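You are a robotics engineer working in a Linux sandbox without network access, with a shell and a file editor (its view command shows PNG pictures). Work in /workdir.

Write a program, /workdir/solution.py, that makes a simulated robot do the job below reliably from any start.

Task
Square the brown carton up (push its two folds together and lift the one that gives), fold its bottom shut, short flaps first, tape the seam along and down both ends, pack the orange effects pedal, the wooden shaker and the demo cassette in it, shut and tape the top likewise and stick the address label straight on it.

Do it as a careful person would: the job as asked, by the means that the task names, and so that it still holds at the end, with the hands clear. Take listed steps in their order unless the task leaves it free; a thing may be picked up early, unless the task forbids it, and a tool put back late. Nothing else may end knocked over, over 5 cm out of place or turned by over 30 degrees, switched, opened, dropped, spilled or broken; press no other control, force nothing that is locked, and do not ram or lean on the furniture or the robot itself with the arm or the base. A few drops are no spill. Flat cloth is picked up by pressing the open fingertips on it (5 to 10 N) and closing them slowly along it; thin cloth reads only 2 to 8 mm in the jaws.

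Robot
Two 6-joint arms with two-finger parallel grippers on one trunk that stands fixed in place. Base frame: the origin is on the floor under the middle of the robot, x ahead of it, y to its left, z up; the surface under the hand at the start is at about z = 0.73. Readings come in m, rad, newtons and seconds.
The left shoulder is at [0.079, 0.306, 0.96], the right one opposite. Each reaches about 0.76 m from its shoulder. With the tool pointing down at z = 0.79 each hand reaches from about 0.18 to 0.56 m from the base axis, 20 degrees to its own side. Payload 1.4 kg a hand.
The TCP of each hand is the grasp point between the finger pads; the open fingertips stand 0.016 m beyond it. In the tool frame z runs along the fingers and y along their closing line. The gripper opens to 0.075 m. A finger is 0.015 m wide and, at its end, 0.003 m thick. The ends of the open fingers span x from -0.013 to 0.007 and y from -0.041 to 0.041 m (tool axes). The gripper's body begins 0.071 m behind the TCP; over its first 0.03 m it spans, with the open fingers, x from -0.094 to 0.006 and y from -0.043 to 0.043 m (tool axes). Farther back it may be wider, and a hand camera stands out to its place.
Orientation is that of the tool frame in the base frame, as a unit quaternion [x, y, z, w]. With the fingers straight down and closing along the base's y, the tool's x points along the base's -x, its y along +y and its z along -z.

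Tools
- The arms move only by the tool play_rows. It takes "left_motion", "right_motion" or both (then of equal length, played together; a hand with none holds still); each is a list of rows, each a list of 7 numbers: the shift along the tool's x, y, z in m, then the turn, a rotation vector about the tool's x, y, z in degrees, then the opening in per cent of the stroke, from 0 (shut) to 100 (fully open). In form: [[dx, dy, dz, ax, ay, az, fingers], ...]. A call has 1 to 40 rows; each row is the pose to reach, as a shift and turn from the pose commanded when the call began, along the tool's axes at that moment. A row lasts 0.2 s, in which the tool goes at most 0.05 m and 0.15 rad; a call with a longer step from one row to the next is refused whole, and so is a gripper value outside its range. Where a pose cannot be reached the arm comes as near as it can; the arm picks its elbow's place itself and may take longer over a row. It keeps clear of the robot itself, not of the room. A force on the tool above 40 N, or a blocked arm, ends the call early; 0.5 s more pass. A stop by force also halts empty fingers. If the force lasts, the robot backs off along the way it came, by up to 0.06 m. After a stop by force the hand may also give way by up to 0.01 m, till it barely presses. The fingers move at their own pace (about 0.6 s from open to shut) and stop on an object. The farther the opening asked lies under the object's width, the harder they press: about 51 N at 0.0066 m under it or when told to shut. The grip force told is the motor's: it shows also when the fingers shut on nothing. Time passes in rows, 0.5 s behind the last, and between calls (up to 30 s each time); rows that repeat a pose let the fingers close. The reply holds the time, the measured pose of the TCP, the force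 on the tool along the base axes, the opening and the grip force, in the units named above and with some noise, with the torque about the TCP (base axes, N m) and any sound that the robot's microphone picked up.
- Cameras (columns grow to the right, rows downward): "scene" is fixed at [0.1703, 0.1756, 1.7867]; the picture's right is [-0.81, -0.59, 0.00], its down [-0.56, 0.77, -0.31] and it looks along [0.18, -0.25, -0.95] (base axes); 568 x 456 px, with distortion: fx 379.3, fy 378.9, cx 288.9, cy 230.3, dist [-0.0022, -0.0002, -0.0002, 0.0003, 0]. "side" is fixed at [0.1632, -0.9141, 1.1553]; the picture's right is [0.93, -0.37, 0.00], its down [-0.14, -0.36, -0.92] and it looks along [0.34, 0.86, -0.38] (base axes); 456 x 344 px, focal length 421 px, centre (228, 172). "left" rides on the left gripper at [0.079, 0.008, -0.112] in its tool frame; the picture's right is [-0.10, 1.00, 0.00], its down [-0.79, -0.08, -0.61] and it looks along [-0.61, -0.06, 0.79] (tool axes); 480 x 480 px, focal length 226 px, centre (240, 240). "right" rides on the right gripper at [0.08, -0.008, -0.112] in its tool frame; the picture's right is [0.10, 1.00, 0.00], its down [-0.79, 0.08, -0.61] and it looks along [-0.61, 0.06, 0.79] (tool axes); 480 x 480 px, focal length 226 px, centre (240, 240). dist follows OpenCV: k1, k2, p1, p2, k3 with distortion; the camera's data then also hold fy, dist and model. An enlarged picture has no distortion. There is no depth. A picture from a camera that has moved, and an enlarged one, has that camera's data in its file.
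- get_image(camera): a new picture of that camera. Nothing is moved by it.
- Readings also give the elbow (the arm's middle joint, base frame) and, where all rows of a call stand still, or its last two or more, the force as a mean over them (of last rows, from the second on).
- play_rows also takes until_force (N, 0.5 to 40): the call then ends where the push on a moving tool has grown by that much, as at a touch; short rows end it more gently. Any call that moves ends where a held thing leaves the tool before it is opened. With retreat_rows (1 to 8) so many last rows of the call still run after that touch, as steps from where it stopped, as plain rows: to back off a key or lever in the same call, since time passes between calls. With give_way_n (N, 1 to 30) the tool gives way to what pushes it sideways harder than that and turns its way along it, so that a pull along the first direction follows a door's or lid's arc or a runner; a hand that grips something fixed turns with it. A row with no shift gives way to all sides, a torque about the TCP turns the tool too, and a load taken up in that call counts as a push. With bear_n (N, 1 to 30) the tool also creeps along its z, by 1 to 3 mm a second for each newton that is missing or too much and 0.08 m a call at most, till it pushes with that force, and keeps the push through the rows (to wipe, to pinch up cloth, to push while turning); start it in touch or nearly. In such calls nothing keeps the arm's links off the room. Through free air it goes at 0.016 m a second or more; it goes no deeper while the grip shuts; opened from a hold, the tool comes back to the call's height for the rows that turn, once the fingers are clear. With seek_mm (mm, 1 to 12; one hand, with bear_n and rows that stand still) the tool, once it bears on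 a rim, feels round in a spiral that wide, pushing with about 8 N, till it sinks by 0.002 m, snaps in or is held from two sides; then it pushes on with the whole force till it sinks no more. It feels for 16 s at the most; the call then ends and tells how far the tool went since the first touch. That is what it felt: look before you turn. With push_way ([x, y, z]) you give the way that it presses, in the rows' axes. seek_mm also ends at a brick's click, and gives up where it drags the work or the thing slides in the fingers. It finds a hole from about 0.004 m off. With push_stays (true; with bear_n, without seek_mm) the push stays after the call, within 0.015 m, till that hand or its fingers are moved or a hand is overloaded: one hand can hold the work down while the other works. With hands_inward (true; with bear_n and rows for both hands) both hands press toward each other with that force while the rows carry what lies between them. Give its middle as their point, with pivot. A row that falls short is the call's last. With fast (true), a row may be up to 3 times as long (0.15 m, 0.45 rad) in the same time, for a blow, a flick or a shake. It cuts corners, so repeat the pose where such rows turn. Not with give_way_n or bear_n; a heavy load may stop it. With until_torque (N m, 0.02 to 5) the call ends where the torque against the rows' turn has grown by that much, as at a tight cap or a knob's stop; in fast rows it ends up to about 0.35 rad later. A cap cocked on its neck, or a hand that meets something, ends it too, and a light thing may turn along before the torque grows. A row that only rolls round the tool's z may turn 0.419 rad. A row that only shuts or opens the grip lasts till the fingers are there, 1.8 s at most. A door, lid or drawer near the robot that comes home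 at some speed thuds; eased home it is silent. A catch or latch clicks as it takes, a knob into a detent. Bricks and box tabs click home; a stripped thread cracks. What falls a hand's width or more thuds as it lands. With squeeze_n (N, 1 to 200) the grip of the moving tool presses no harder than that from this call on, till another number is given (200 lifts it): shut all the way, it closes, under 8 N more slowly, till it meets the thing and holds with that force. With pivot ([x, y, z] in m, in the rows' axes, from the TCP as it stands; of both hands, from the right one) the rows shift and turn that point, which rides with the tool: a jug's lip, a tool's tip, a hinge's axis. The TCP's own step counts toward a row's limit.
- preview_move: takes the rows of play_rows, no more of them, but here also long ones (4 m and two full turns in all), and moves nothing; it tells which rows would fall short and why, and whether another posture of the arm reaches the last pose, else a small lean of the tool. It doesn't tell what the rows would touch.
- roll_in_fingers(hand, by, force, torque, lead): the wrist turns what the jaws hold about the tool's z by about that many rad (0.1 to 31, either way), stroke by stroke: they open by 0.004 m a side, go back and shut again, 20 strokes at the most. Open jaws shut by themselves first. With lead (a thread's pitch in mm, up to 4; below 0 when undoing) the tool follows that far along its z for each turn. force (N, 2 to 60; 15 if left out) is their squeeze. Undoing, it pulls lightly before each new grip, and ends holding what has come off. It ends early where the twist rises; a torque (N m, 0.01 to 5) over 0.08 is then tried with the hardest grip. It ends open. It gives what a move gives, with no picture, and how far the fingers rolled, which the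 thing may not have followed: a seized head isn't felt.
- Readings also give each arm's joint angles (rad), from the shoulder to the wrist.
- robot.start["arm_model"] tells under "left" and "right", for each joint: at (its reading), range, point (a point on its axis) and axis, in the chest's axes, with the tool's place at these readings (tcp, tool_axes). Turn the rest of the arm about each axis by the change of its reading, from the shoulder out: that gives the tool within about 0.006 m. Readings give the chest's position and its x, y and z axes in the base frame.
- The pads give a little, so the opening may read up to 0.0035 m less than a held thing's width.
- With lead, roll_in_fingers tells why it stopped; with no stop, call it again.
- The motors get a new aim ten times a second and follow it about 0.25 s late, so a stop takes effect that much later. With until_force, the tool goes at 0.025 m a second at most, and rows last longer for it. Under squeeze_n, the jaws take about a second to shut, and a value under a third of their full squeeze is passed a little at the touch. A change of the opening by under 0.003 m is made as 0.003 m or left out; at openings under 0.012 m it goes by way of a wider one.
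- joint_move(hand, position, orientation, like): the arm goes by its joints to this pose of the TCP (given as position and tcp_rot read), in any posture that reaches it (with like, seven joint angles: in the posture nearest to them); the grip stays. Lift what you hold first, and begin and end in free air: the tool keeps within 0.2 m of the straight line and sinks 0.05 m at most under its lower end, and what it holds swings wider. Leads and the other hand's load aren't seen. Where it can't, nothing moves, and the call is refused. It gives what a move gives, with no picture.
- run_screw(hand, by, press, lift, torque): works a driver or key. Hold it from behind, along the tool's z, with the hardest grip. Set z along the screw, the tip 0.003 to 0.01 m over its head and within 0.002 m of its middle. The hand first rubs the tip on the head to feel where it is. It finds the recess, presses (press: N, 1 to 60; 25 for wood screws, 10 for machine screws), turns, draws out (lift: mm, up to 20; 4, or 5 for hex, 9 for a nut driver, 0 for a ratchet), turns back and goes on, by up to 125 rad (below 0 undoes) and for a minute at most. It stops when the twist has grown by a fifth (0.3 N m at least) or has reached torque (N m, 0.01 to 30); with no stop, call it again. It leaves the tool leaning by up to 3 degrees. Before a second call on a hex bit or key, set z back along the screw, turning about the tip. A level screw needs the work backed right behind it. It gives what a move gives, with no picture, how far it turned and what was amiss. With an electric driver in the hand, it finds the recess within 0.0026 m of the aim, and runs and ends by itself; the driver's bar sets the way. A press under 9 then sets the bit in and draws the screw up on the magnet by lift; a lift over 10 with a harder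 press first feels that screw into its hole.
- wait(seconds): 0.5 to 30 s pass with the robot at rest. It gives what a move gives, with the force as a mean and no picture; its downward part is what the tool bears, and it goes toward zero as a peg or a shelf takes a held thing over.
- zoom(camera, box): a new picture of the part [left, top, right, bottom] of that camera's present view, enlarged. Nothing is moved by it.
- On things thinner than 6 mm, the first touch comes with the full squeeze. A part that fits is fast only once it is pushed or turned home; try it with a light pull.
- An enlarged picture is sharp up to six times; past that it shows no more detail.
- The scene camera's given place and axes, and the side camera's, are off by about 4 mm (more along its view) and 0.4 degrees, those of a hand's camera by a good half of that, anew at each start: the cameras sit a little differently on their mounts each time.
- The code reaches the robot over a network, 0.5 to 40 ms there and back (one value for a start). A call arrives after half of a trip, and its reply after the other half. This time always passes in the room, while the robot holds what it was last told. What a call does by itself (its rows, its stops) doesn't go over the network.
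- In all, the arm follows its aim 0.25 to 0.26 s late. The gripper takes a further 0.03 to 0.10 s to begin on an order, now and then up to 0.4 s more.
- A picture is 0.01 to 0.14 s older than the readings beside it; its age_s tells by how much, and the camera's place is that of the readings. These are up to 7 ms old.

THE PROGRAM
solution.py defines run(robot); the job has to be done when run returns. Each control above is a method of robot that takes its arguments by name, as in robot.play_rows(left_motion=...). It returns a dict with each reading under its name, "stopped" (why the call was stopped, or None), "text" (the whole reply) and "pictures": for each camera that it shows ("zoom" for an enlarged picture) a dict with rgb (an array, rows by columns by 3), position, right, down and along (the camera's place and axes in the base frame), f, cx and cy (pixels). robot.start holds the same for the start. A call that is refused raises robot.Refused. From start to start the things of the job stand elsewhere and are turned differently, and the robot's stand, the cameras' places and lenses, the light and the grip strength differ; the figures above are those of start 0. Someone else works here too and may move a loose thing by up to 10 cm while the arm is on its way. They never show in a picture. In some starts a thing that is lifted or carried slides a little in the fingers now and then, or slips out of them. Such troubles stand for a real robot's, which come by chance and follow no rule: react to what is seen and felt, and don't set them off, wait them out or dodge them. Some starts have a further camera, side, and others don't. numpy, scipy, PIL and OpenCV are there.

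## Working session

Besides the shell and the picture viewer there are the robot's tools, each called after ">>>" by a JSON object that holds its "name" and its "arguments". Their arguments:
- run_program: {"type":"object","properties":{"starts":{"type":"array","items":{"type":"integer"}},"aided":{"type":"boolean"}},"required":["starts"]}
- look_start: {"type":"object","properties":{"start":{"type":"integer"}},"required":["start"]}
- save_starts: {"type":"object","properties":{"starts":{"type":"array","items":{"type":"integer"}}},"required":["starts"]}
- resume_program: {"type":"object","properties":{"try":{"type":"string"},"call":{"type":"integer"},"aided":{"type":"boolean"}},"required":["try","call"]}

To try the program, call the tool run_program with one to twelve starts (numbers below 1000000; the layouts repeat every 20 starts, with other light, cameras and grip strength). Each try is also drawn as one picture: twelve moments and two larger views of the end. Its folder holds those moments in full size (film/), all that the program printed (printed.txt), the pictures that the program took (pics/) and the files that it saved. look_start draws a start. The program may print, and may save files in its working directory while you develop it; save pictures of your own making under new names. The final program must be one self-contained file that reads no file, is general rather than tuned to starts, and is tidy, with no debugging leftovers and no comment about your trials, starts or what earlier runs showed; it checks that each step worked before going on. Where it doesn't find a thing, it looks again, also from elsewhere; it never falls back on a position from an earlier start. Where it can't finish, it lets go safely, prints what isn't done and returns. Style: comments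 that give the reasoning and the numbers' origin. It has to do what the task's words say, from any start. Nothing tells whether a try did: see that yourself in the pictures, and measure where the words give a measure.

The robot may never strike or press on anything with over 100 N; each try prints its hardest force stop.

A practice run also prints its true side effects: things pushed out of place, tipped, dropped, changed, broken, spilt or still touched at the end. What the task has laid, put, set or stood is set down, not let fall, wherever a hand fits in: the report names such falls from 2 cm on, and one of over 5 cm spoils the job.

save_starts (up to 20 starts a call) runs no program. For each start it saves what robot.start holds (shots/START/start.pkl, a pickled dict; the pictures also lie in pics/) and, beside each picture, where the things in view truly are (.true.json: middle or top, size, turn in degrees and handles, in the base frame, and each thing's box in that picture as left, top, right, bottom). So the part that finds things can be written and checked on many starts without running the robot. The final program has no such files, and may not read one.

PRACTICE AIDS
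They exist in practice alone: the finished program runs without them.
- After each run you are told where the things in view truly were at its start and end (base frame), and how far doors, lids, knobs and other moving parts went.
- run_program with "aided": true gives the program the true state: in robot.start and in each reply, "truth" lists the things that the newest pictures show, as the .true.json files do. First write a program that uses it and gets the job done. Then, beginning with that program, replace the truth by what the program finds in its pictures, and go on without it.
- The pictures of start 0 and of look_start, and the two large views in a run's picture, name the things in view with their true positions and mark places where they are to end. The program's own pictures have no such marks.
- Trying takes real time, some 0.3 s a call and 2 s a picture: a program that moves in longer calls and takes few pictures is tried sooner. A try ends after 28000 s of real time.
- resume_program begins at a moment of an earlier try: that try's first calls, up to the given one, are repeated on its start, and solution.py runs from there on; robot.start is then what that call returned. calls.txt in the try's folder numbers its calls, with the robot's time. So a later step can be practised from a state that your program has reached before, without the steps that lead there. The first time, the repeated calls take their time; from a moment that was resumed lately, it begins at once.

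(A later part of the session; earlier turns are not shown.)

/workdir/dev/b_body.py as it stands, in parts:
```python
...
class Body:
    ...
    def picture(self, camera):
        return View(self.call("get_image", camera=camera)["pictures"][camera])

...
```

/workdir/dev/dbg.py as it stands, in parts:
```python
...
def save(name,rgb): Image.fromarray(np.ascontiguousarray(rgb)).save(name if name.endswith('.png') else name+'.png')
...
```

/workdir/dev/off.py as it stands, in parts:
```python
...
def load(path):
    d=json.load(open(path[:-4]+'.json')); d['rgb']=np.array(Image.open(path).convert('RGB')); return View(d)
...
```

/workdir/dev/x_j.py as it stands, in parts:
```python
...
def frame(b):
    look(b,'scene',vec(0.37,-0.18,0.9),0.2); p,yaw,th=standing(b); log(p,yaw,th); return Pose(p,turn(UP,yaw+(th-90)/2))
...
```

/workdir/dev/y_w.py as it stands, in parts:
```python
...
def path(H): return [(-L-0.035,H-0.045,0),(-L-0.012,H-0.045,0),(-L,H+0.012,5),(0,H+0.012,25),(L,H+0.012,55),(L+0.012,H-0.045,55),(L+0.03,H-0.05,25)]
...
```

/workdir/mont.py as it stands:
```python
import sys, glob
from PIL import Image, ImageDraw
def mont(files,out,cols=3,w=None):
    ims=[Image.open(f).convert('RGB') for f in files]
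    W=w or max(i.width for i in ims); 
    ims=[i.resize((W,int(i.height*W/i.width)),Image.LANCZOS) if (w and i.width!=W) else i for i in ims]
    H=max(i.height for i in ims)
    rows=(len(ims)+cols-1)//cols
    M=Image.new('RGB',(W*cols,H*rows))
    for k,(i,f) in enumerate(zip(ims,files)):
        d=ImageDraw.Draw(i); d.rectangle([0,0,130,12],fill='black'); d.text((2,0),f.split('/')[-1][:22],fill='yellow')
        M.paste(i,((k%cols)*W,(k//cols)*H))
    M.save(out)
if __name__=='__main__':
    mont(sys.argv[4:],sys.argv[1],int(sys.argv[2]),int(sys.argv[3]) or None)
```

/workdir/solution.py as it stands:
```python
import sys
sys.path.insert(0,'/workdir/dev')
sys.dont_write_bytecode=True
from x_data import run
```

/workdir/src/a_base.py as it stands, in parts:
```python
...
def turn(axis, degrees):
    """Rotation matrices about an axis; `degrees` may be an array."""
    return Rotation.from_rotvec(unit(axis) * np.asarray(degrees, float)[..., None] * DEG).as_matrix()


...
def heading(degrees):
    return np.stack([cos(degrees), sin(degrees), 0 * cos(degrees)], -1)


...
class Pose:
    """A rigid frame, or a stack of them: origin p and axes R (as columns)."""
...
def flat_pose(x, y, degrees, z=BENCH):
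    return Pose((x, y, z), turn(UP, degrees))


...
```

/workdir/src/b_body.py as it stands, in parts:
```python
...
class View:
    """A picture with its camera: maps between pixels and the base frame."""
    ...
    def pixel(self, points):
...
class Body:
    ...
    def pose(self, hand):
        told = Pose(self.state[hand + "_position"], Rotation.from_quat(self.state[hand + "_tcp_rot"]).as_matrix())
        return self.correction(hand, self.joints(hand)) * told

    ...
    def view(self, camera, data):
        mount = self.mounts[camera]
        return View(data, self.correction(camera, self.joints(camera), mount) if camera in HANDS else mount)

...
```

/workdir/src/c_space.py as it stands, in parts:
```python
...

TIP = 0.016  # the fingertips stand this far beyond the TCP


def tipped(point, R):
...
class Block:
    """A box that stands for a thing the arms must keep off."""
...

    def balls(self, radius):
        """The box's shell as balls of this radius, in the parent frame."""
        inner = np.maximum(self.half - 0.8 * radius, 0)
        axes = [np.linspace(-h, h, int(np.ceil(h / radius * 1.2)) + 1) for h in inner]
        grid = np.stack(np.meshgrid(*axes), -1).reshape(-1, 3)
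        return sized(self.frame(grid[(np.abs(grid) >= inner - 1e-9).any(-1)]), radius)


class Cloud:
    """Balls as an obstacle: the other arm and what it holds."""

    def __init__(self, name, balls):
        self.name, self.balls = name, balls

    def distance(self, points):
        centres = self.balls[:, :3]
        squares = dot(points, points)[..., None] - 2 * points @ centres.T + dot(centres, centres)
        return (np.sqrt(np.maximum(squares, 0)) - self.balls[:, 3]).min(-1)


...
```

View /workdir/v/a.png

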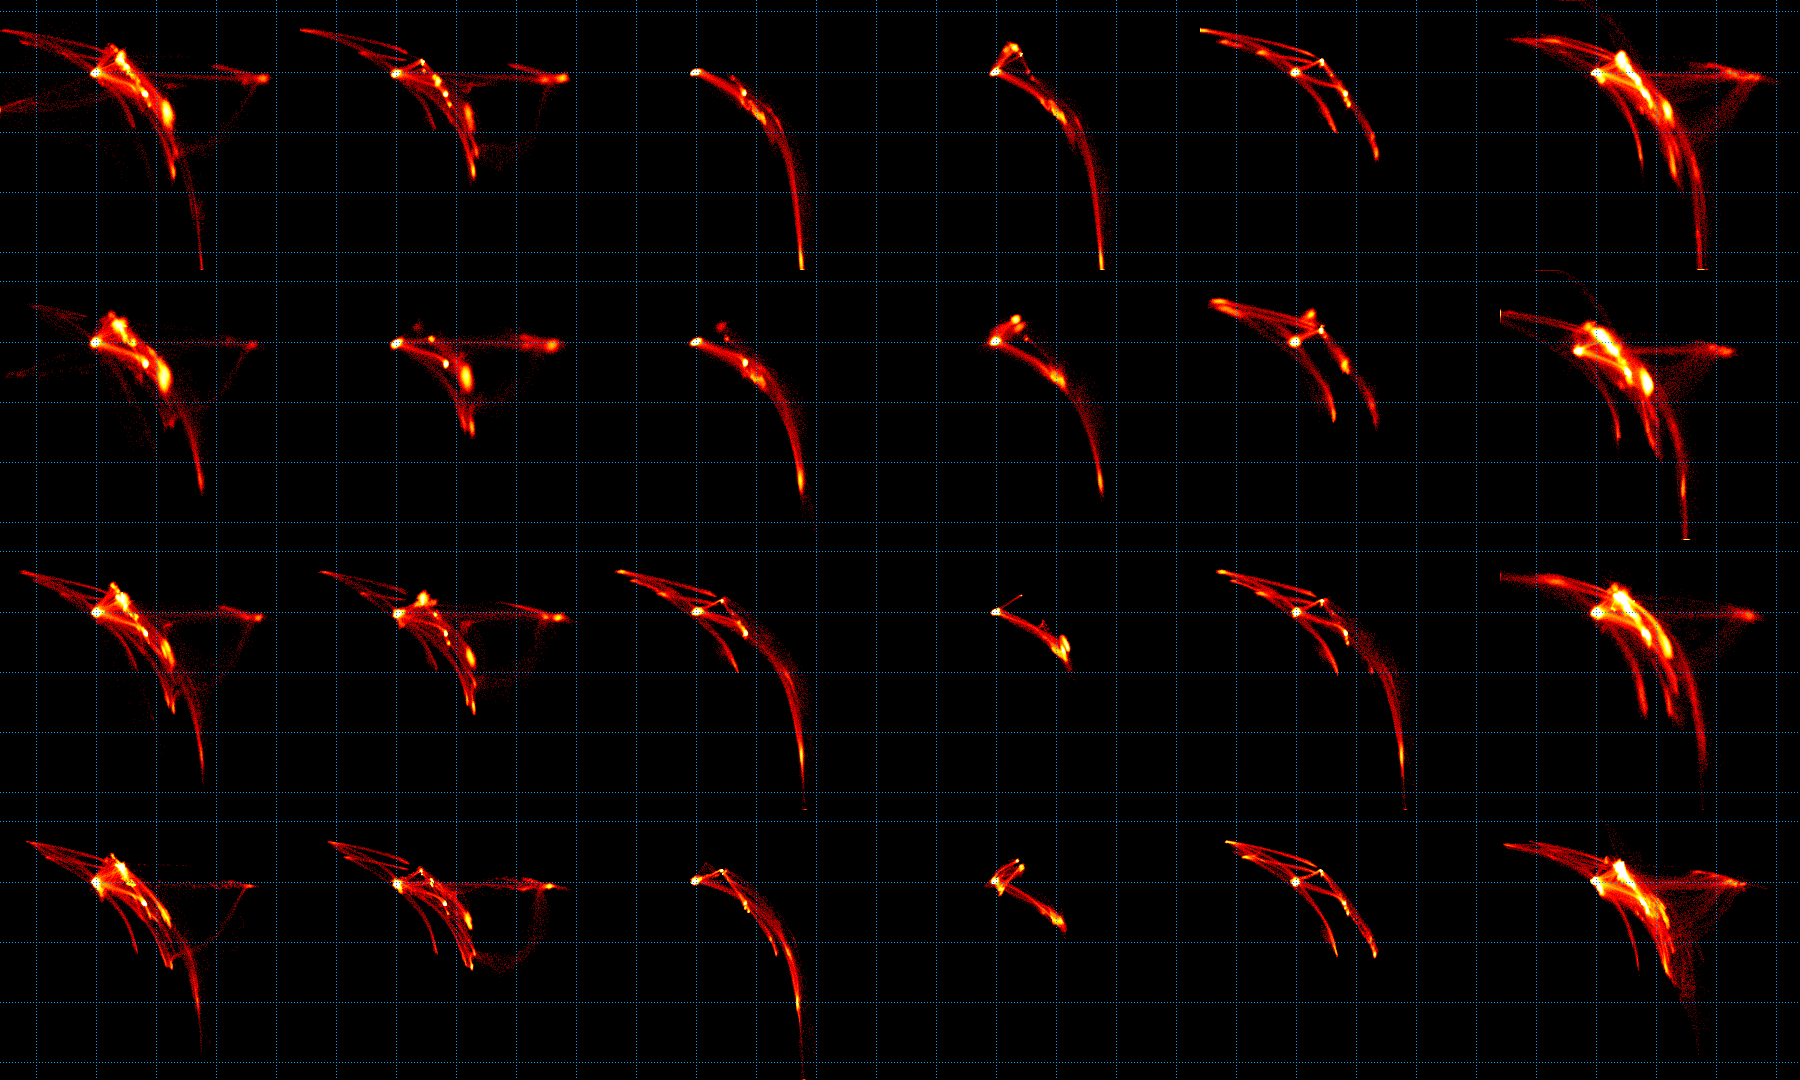

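```bash
cd /workdir/src; python3 - <<'EOF'
s=open('c_space.py').read()
s=s.replace('''    def balls(self, radius):''','''    def corners(self):
        return self.frame(CUBE * self.half)

    def within(self, parent, name=None):
        """This block, given in the frame `parent`, in the frame that `parent` is given in."""
        return Block(name or self.name, parent * self.frame, 2 * self.half)

    def balls(self, radius):''')
s=s.replace('''class Cloud:''','''def span(xs, ys, zs, name=""):
    """The block between these limits."""
    limits = np.array([xs, ys, zs], float)
    return Block(name, Pose(limits.mean(1)), np.ptp(limits, axis=1))


class Cloud:''')
s=s.replace('''TIP = 0.016  # the fingertips stand this far beyond the TCP
''','''TIP = 0.016  # the fingertips stand this far beyond the TCP
CUBE = np.array(list(itertools.product((-1.0, 1.0), repeat=3)))
''')
open('c_space.py','w').write(s)
EOF
cat > d_sight.py <<'EOF'
from c_space import *

# Colours as (log R/G, log B/G) less those of the green bench top, which takes out each camera's cast.
TINTS = {"bench": (0, 0), "grey": (0.2, 0.12), "card": (0.41, -0.18), "wood": (0.54, -0.33), "tape": (0.66, -0.76),
         "orange": (0.87, -1.25), "red": (1.25, -0.03), "blue": (-0.5, 0.28), "yellow": (0.33, -0.58)}


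def log_colour(rgb):
    logs = np.log(cv2.GaussianBlur(rgb.astype(np.float32), (0, 0), 0.8) + 4)
    return logs[..., [0, 2]] - logs[..., 1:2], logs[..., 1]


def bench_tint(rgb):
    """The bench's colour in a picture of bench and card: where both of them are frequent."""
    tint = log_colour(rgb)[0].reshape(-1, 2)
    bins = np.arange(-0.5, 0.11, 0.01)
    counts = [ndimage.gaussian_filter(np.histogram2d(*(tint - TINTS[name]).T, bins=[bins, bins])[0], 2)
              for name in ("bench", "card")]
    return bins[list(np.unravel_index((counts[0] * counts[1]).argmax(), counts[0].shape))] + 0.005


def silhouette(view, hulls, scale=1):
    """The picture's mask of a union of convex bodies."""
    mask = np.zeros((scale * view.size[::-1]).astype(int), np.uint8)
    pixels = np.clip(((view.pixel(np.concatenate(hulls)) + 0.5) * scale - 0.5) * 16, -1e5, 1e5).round().astype(np.int32)
    first = 0
    for hull in hulls:
        cv2.fillConvexPoly(mask, cv2.convexHull(pixels[first:first + len(hull)]), 1, shift=4)
        first += len(hull)
    return mask


def shadow(view, balls):
    """The picture's mask of these balls, but for those that hold the camera itself."""
    mask = np.zeros(view.rgb.shape[:2], np.uint8)
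    offset = balls[:, :3] - view.pose.p
    seen = (offset @ view.pose.R[:, 2] > balls[:, 3] + 0.01) & (np.linalg.norm(offset, axis=1) > balls[:, 3] + 0.035)
    for ball in balls[seen]:
        rim = ball[:3] + ball[3] * heading(np.arange(0, 360, 30)) @ aim(ball[:3] - view.pose.p, view.pose.R[:, 0]).T
        cv2.fillConvexPoly(mask, np.clip(view.pixel(rim), -5e3, 5e3).round().astype(np.int32), 1)
    return mask


class Picture:
    """A view with its colours sorted out. `hidden` marks what the robot itself covers."""

    def __init__(self, view, bench, hidden):
        self.view, self.hidden = view, hidden > 0
        tint, self.light = log_colour(view.rgb)
        self.far = {name: np.linalg.norm(tint - bench - colour, axis=-1) for name, colour in TINTS.items()}
        # Under a grey level of 12 the colour is noise; from 30 on it is sound.
        self.trust = np.clip((np.exp(self.light) - 16) / 18, 0, 1) * ~self.hidden

    def evidence(self, *names):
        """From 1 where a pixel has one of these colours to -1 where it has another; 0 where it can't be told."""
        if names == ("white",):
            # Paper is 0.45 to 0.8 lighter than the bench in log terms; other grey things here are darker than it.
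            bench = self.light[self.far["bench"] < 0.1]
            level = np.median(bench) if len(bench) else np.median(self.light)
            return np.minimum(self.evidence("grey"), np.clip((self.light - level - 0.1) * 5, -1, 1)) * ~self.hidden
        own = np.min([self.far[name] for name in names], 0)
        other = np.min([far for name, far in self.far.items() if name not in names], 0)
        return (np.clip(2 * (other - own) / (other + own), -1, 1) * self.trust).astype(np.float32)


def covered(view, evidence, hulls):
    return float(np.vdot(evidence, silhouette(view, hulls).astype(np.float32)))


def best_fit(score, start, steps, rounds=3):
    """The parameters near `start` with the highest score; `steps` are their likely errors."""
    x, steps = np.array(start, float), np.array(steps, float)
    for size in 0.35 ** np.arange(rounds):
        simplex = np.vstack([0 * x, np.eye(len(x))]) - 1 / (len(x) + 1)
        simplex[0] = 0
        found = optimize.minimize(lambda d: -score(x + d * steps * size), 0 * x, method="Nelder-Mead",
                                  options=dict(initial_simplex=simplex, xatol=0.06, fatol=1e9, maxfev=60 * len(x)))
        x = x + found.x * steps * size
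    return x


def agreement(picture, evidence, hulls):
    """How well a shape matches, from 0 to 1, and what share of its outline is in sight.

    A match has the colour just inside the outline and lacks it just outside.
    """
    inside = silhouette(picture.view, hulls)
    if not inside.any():
        return 0.0, 0.0
    size = np.ones((2 * int(np.clip(np.sqrt(inside.sum()) / 25, 1, 5)) + 1,) * 2, np.uint8)
    inner = (inside > cv2.erode(inside, size)) & ~picture.hidden
    outer = (inside < cv2.dilate(inside, size)) & ~picture.hidden
    whole = cv2.convexHull(picture.view.pixel(np.concatenate(hulls)).astype(np.float32))
    share = min(1.0, outer.sum() / (cv2.arcLength(whole, True) * (len(size) // 2) + 1))
    if not (inner.any() and outer.any()):
        return 0.0, 0.0
    return float((evidence[inner] > 0).mean() - (evidence[outer] > 0).mean()), float(share)


def blobs(mask, least):
    """The pixels (column, row) of each patch of at least so many, the largest first."""
    count, labels, stats, _ = cv2.connectedComponentsWithStats(mask.astype(np.uint8))
    order = sorted(range(1, count), key=lambda i: -stats[i, cv2.CC_STAT_AREA])
    return [np.argwhere(labels == i)[:, ::-1] for i in order if stats[i, cv2.CC_STAT_AREA] >= least]
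EOF
cat > /tmp/t.py <<'EOF'
import sys; sys.path.insert(0,'/workdir/src')
from d_sight import *
import pickle, json, glob, types
from PIL import Image
np.set_printoptions(precision=4,suppress=True,linewidth=200)
def sign(x):
    F=flat_pose(*x[:3])*Pose(R=turn(vec(1,0,0),x[5])); return [F(np.array([(a*x[3]/2,b*x[4],0) for a in (-1,1) for b in (0,1)]))]
ims=[]
for s,x0 in ((0,(0.72,-0.25,-90)),(30,(0.77,-0.2,-90)),(33,(0.61,-0.2,-90)),(32,(0.62,-0.25,-125))):
    st,data=pickle.load(open(f'/workdir/runs/059_start{s}/data.pkl','rb'))
    v=View(data[0][2]); t=bench_tint(v.rgb); print(s,t,bench_tint(data[7][2]['rgb']),bench_tint(data[9][2]['rgb']),bench_tint(data[14][2]['rgb']),bench_tint(data[17][2]['rgb']))
    p=Picture(v,t,np.zeros(v.rgb.shape[:2])); e=p.evidence('white'); e=cv2.morphologyEx(e,cv2.MORPH_CLOSE,np.ones((5,5)))
    ims.append(np.vstack([v.rgb,np.dstack([np.clip(k,0,1)*255 for k in (p.evidence('card'),p.evidence('wood'),e)]).astype(np.uint8)]))
Image.fromarray(np.hstack(ims)).save('/workdir/v/a.png')
EOF
python3 /tmp/t.py
```

```text
0 [-0.235 -0.155] [-0.205 -0.155] [-0.205 -0.155] [-0.165 -0.175] [-0.165 -0.185]
30 [-0.275 -0.135] [-0.315 -0.095] [-0.325 -0.095] [-0.235 -0.165] [-0.225 -0.165]
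33 [-0.205 -0.155] [-0.215 -0.155] [-0.215 -0.155] [-0.245 -0.105] [-0.235 -0.115]
32 [-0.215 -0.165] [-0.235 -0.155] [-0.225 -0.155] [-0.225 -0.185] [-0.215 -0.185]
```

View /workdir/v/a.png

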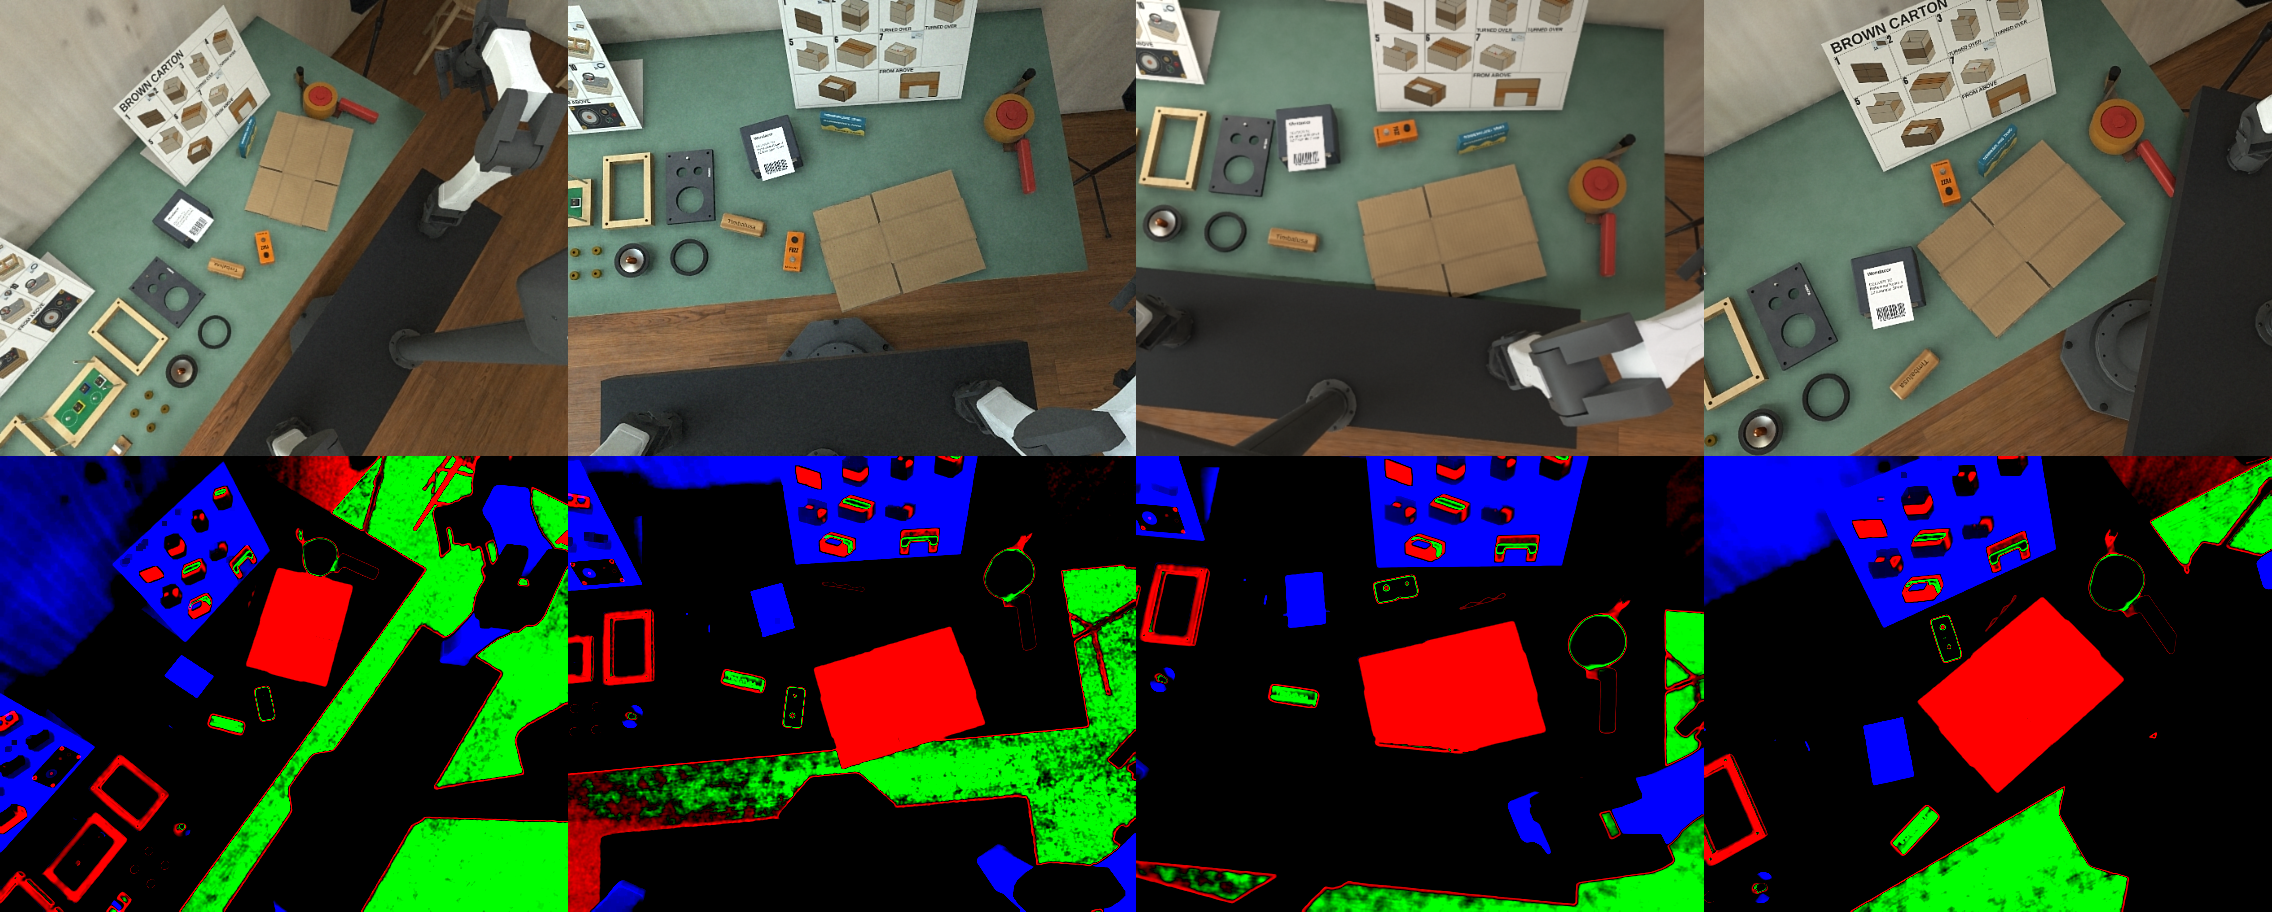

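```bash
cd /workdir; ls src dev; wc -l src/*.py; cat go.sh last.sh
```

```text
dev:
a_base.py
b_body.py
c_space.py
dbg.py
gunlib.py
off.py
stage.py
t1.py
t2.py
x_cal.py
x_cal2.py
x_data.py
x_e.py
x_f.py
x_fr.py
x_g.py
x_grip.py
x_gunlook.py
x_h.py
x_i.py
x_j.py
x_k.py
x_l.py
x_m.py
x_n.py
x_o.py
x_p.py
x_q.py
x_r.py
x_s.py
x_sq.py
x_t2.py
x_tape.py
y_cal.py
y_cal2.py
y_cal3.py
y_cal4.py
y_cal5.py
y_cal6.py
y_err.py
y_reach.py
y_reach2.py
y_tape.py
y_w.py

src:
a_base.py
b_body.py
c_space.py
d_sight.py
  196 src/a_base.py
  140 src/b_body.py
  245 src/c_space.py
  104 src/d_sight.py
  685 total
#!/bin/bash
# go.sh module : make solution.py a stub that runs dev/<module>.run
cat > /workdir/solution.py <<EOT
import sys
sys.path.insert(0,'/workdir/dev')
sys.dont_write_bytecode=True
from $1 import run
EOT
#!/bin/bash
# last.sh [cols] [width]: log of the newest run, and a montage of its pictures in v/a.png
d=$(ls -dt /workdir/runs/*/ | head -1); echo $d; cat $d/log.txt | cut -c1-220
python3 /workdir/mont.py /workdir/v/a.png ${1:-3} ${2:-0} $(ls $d/pics/*.png | grep -v /000_)
```

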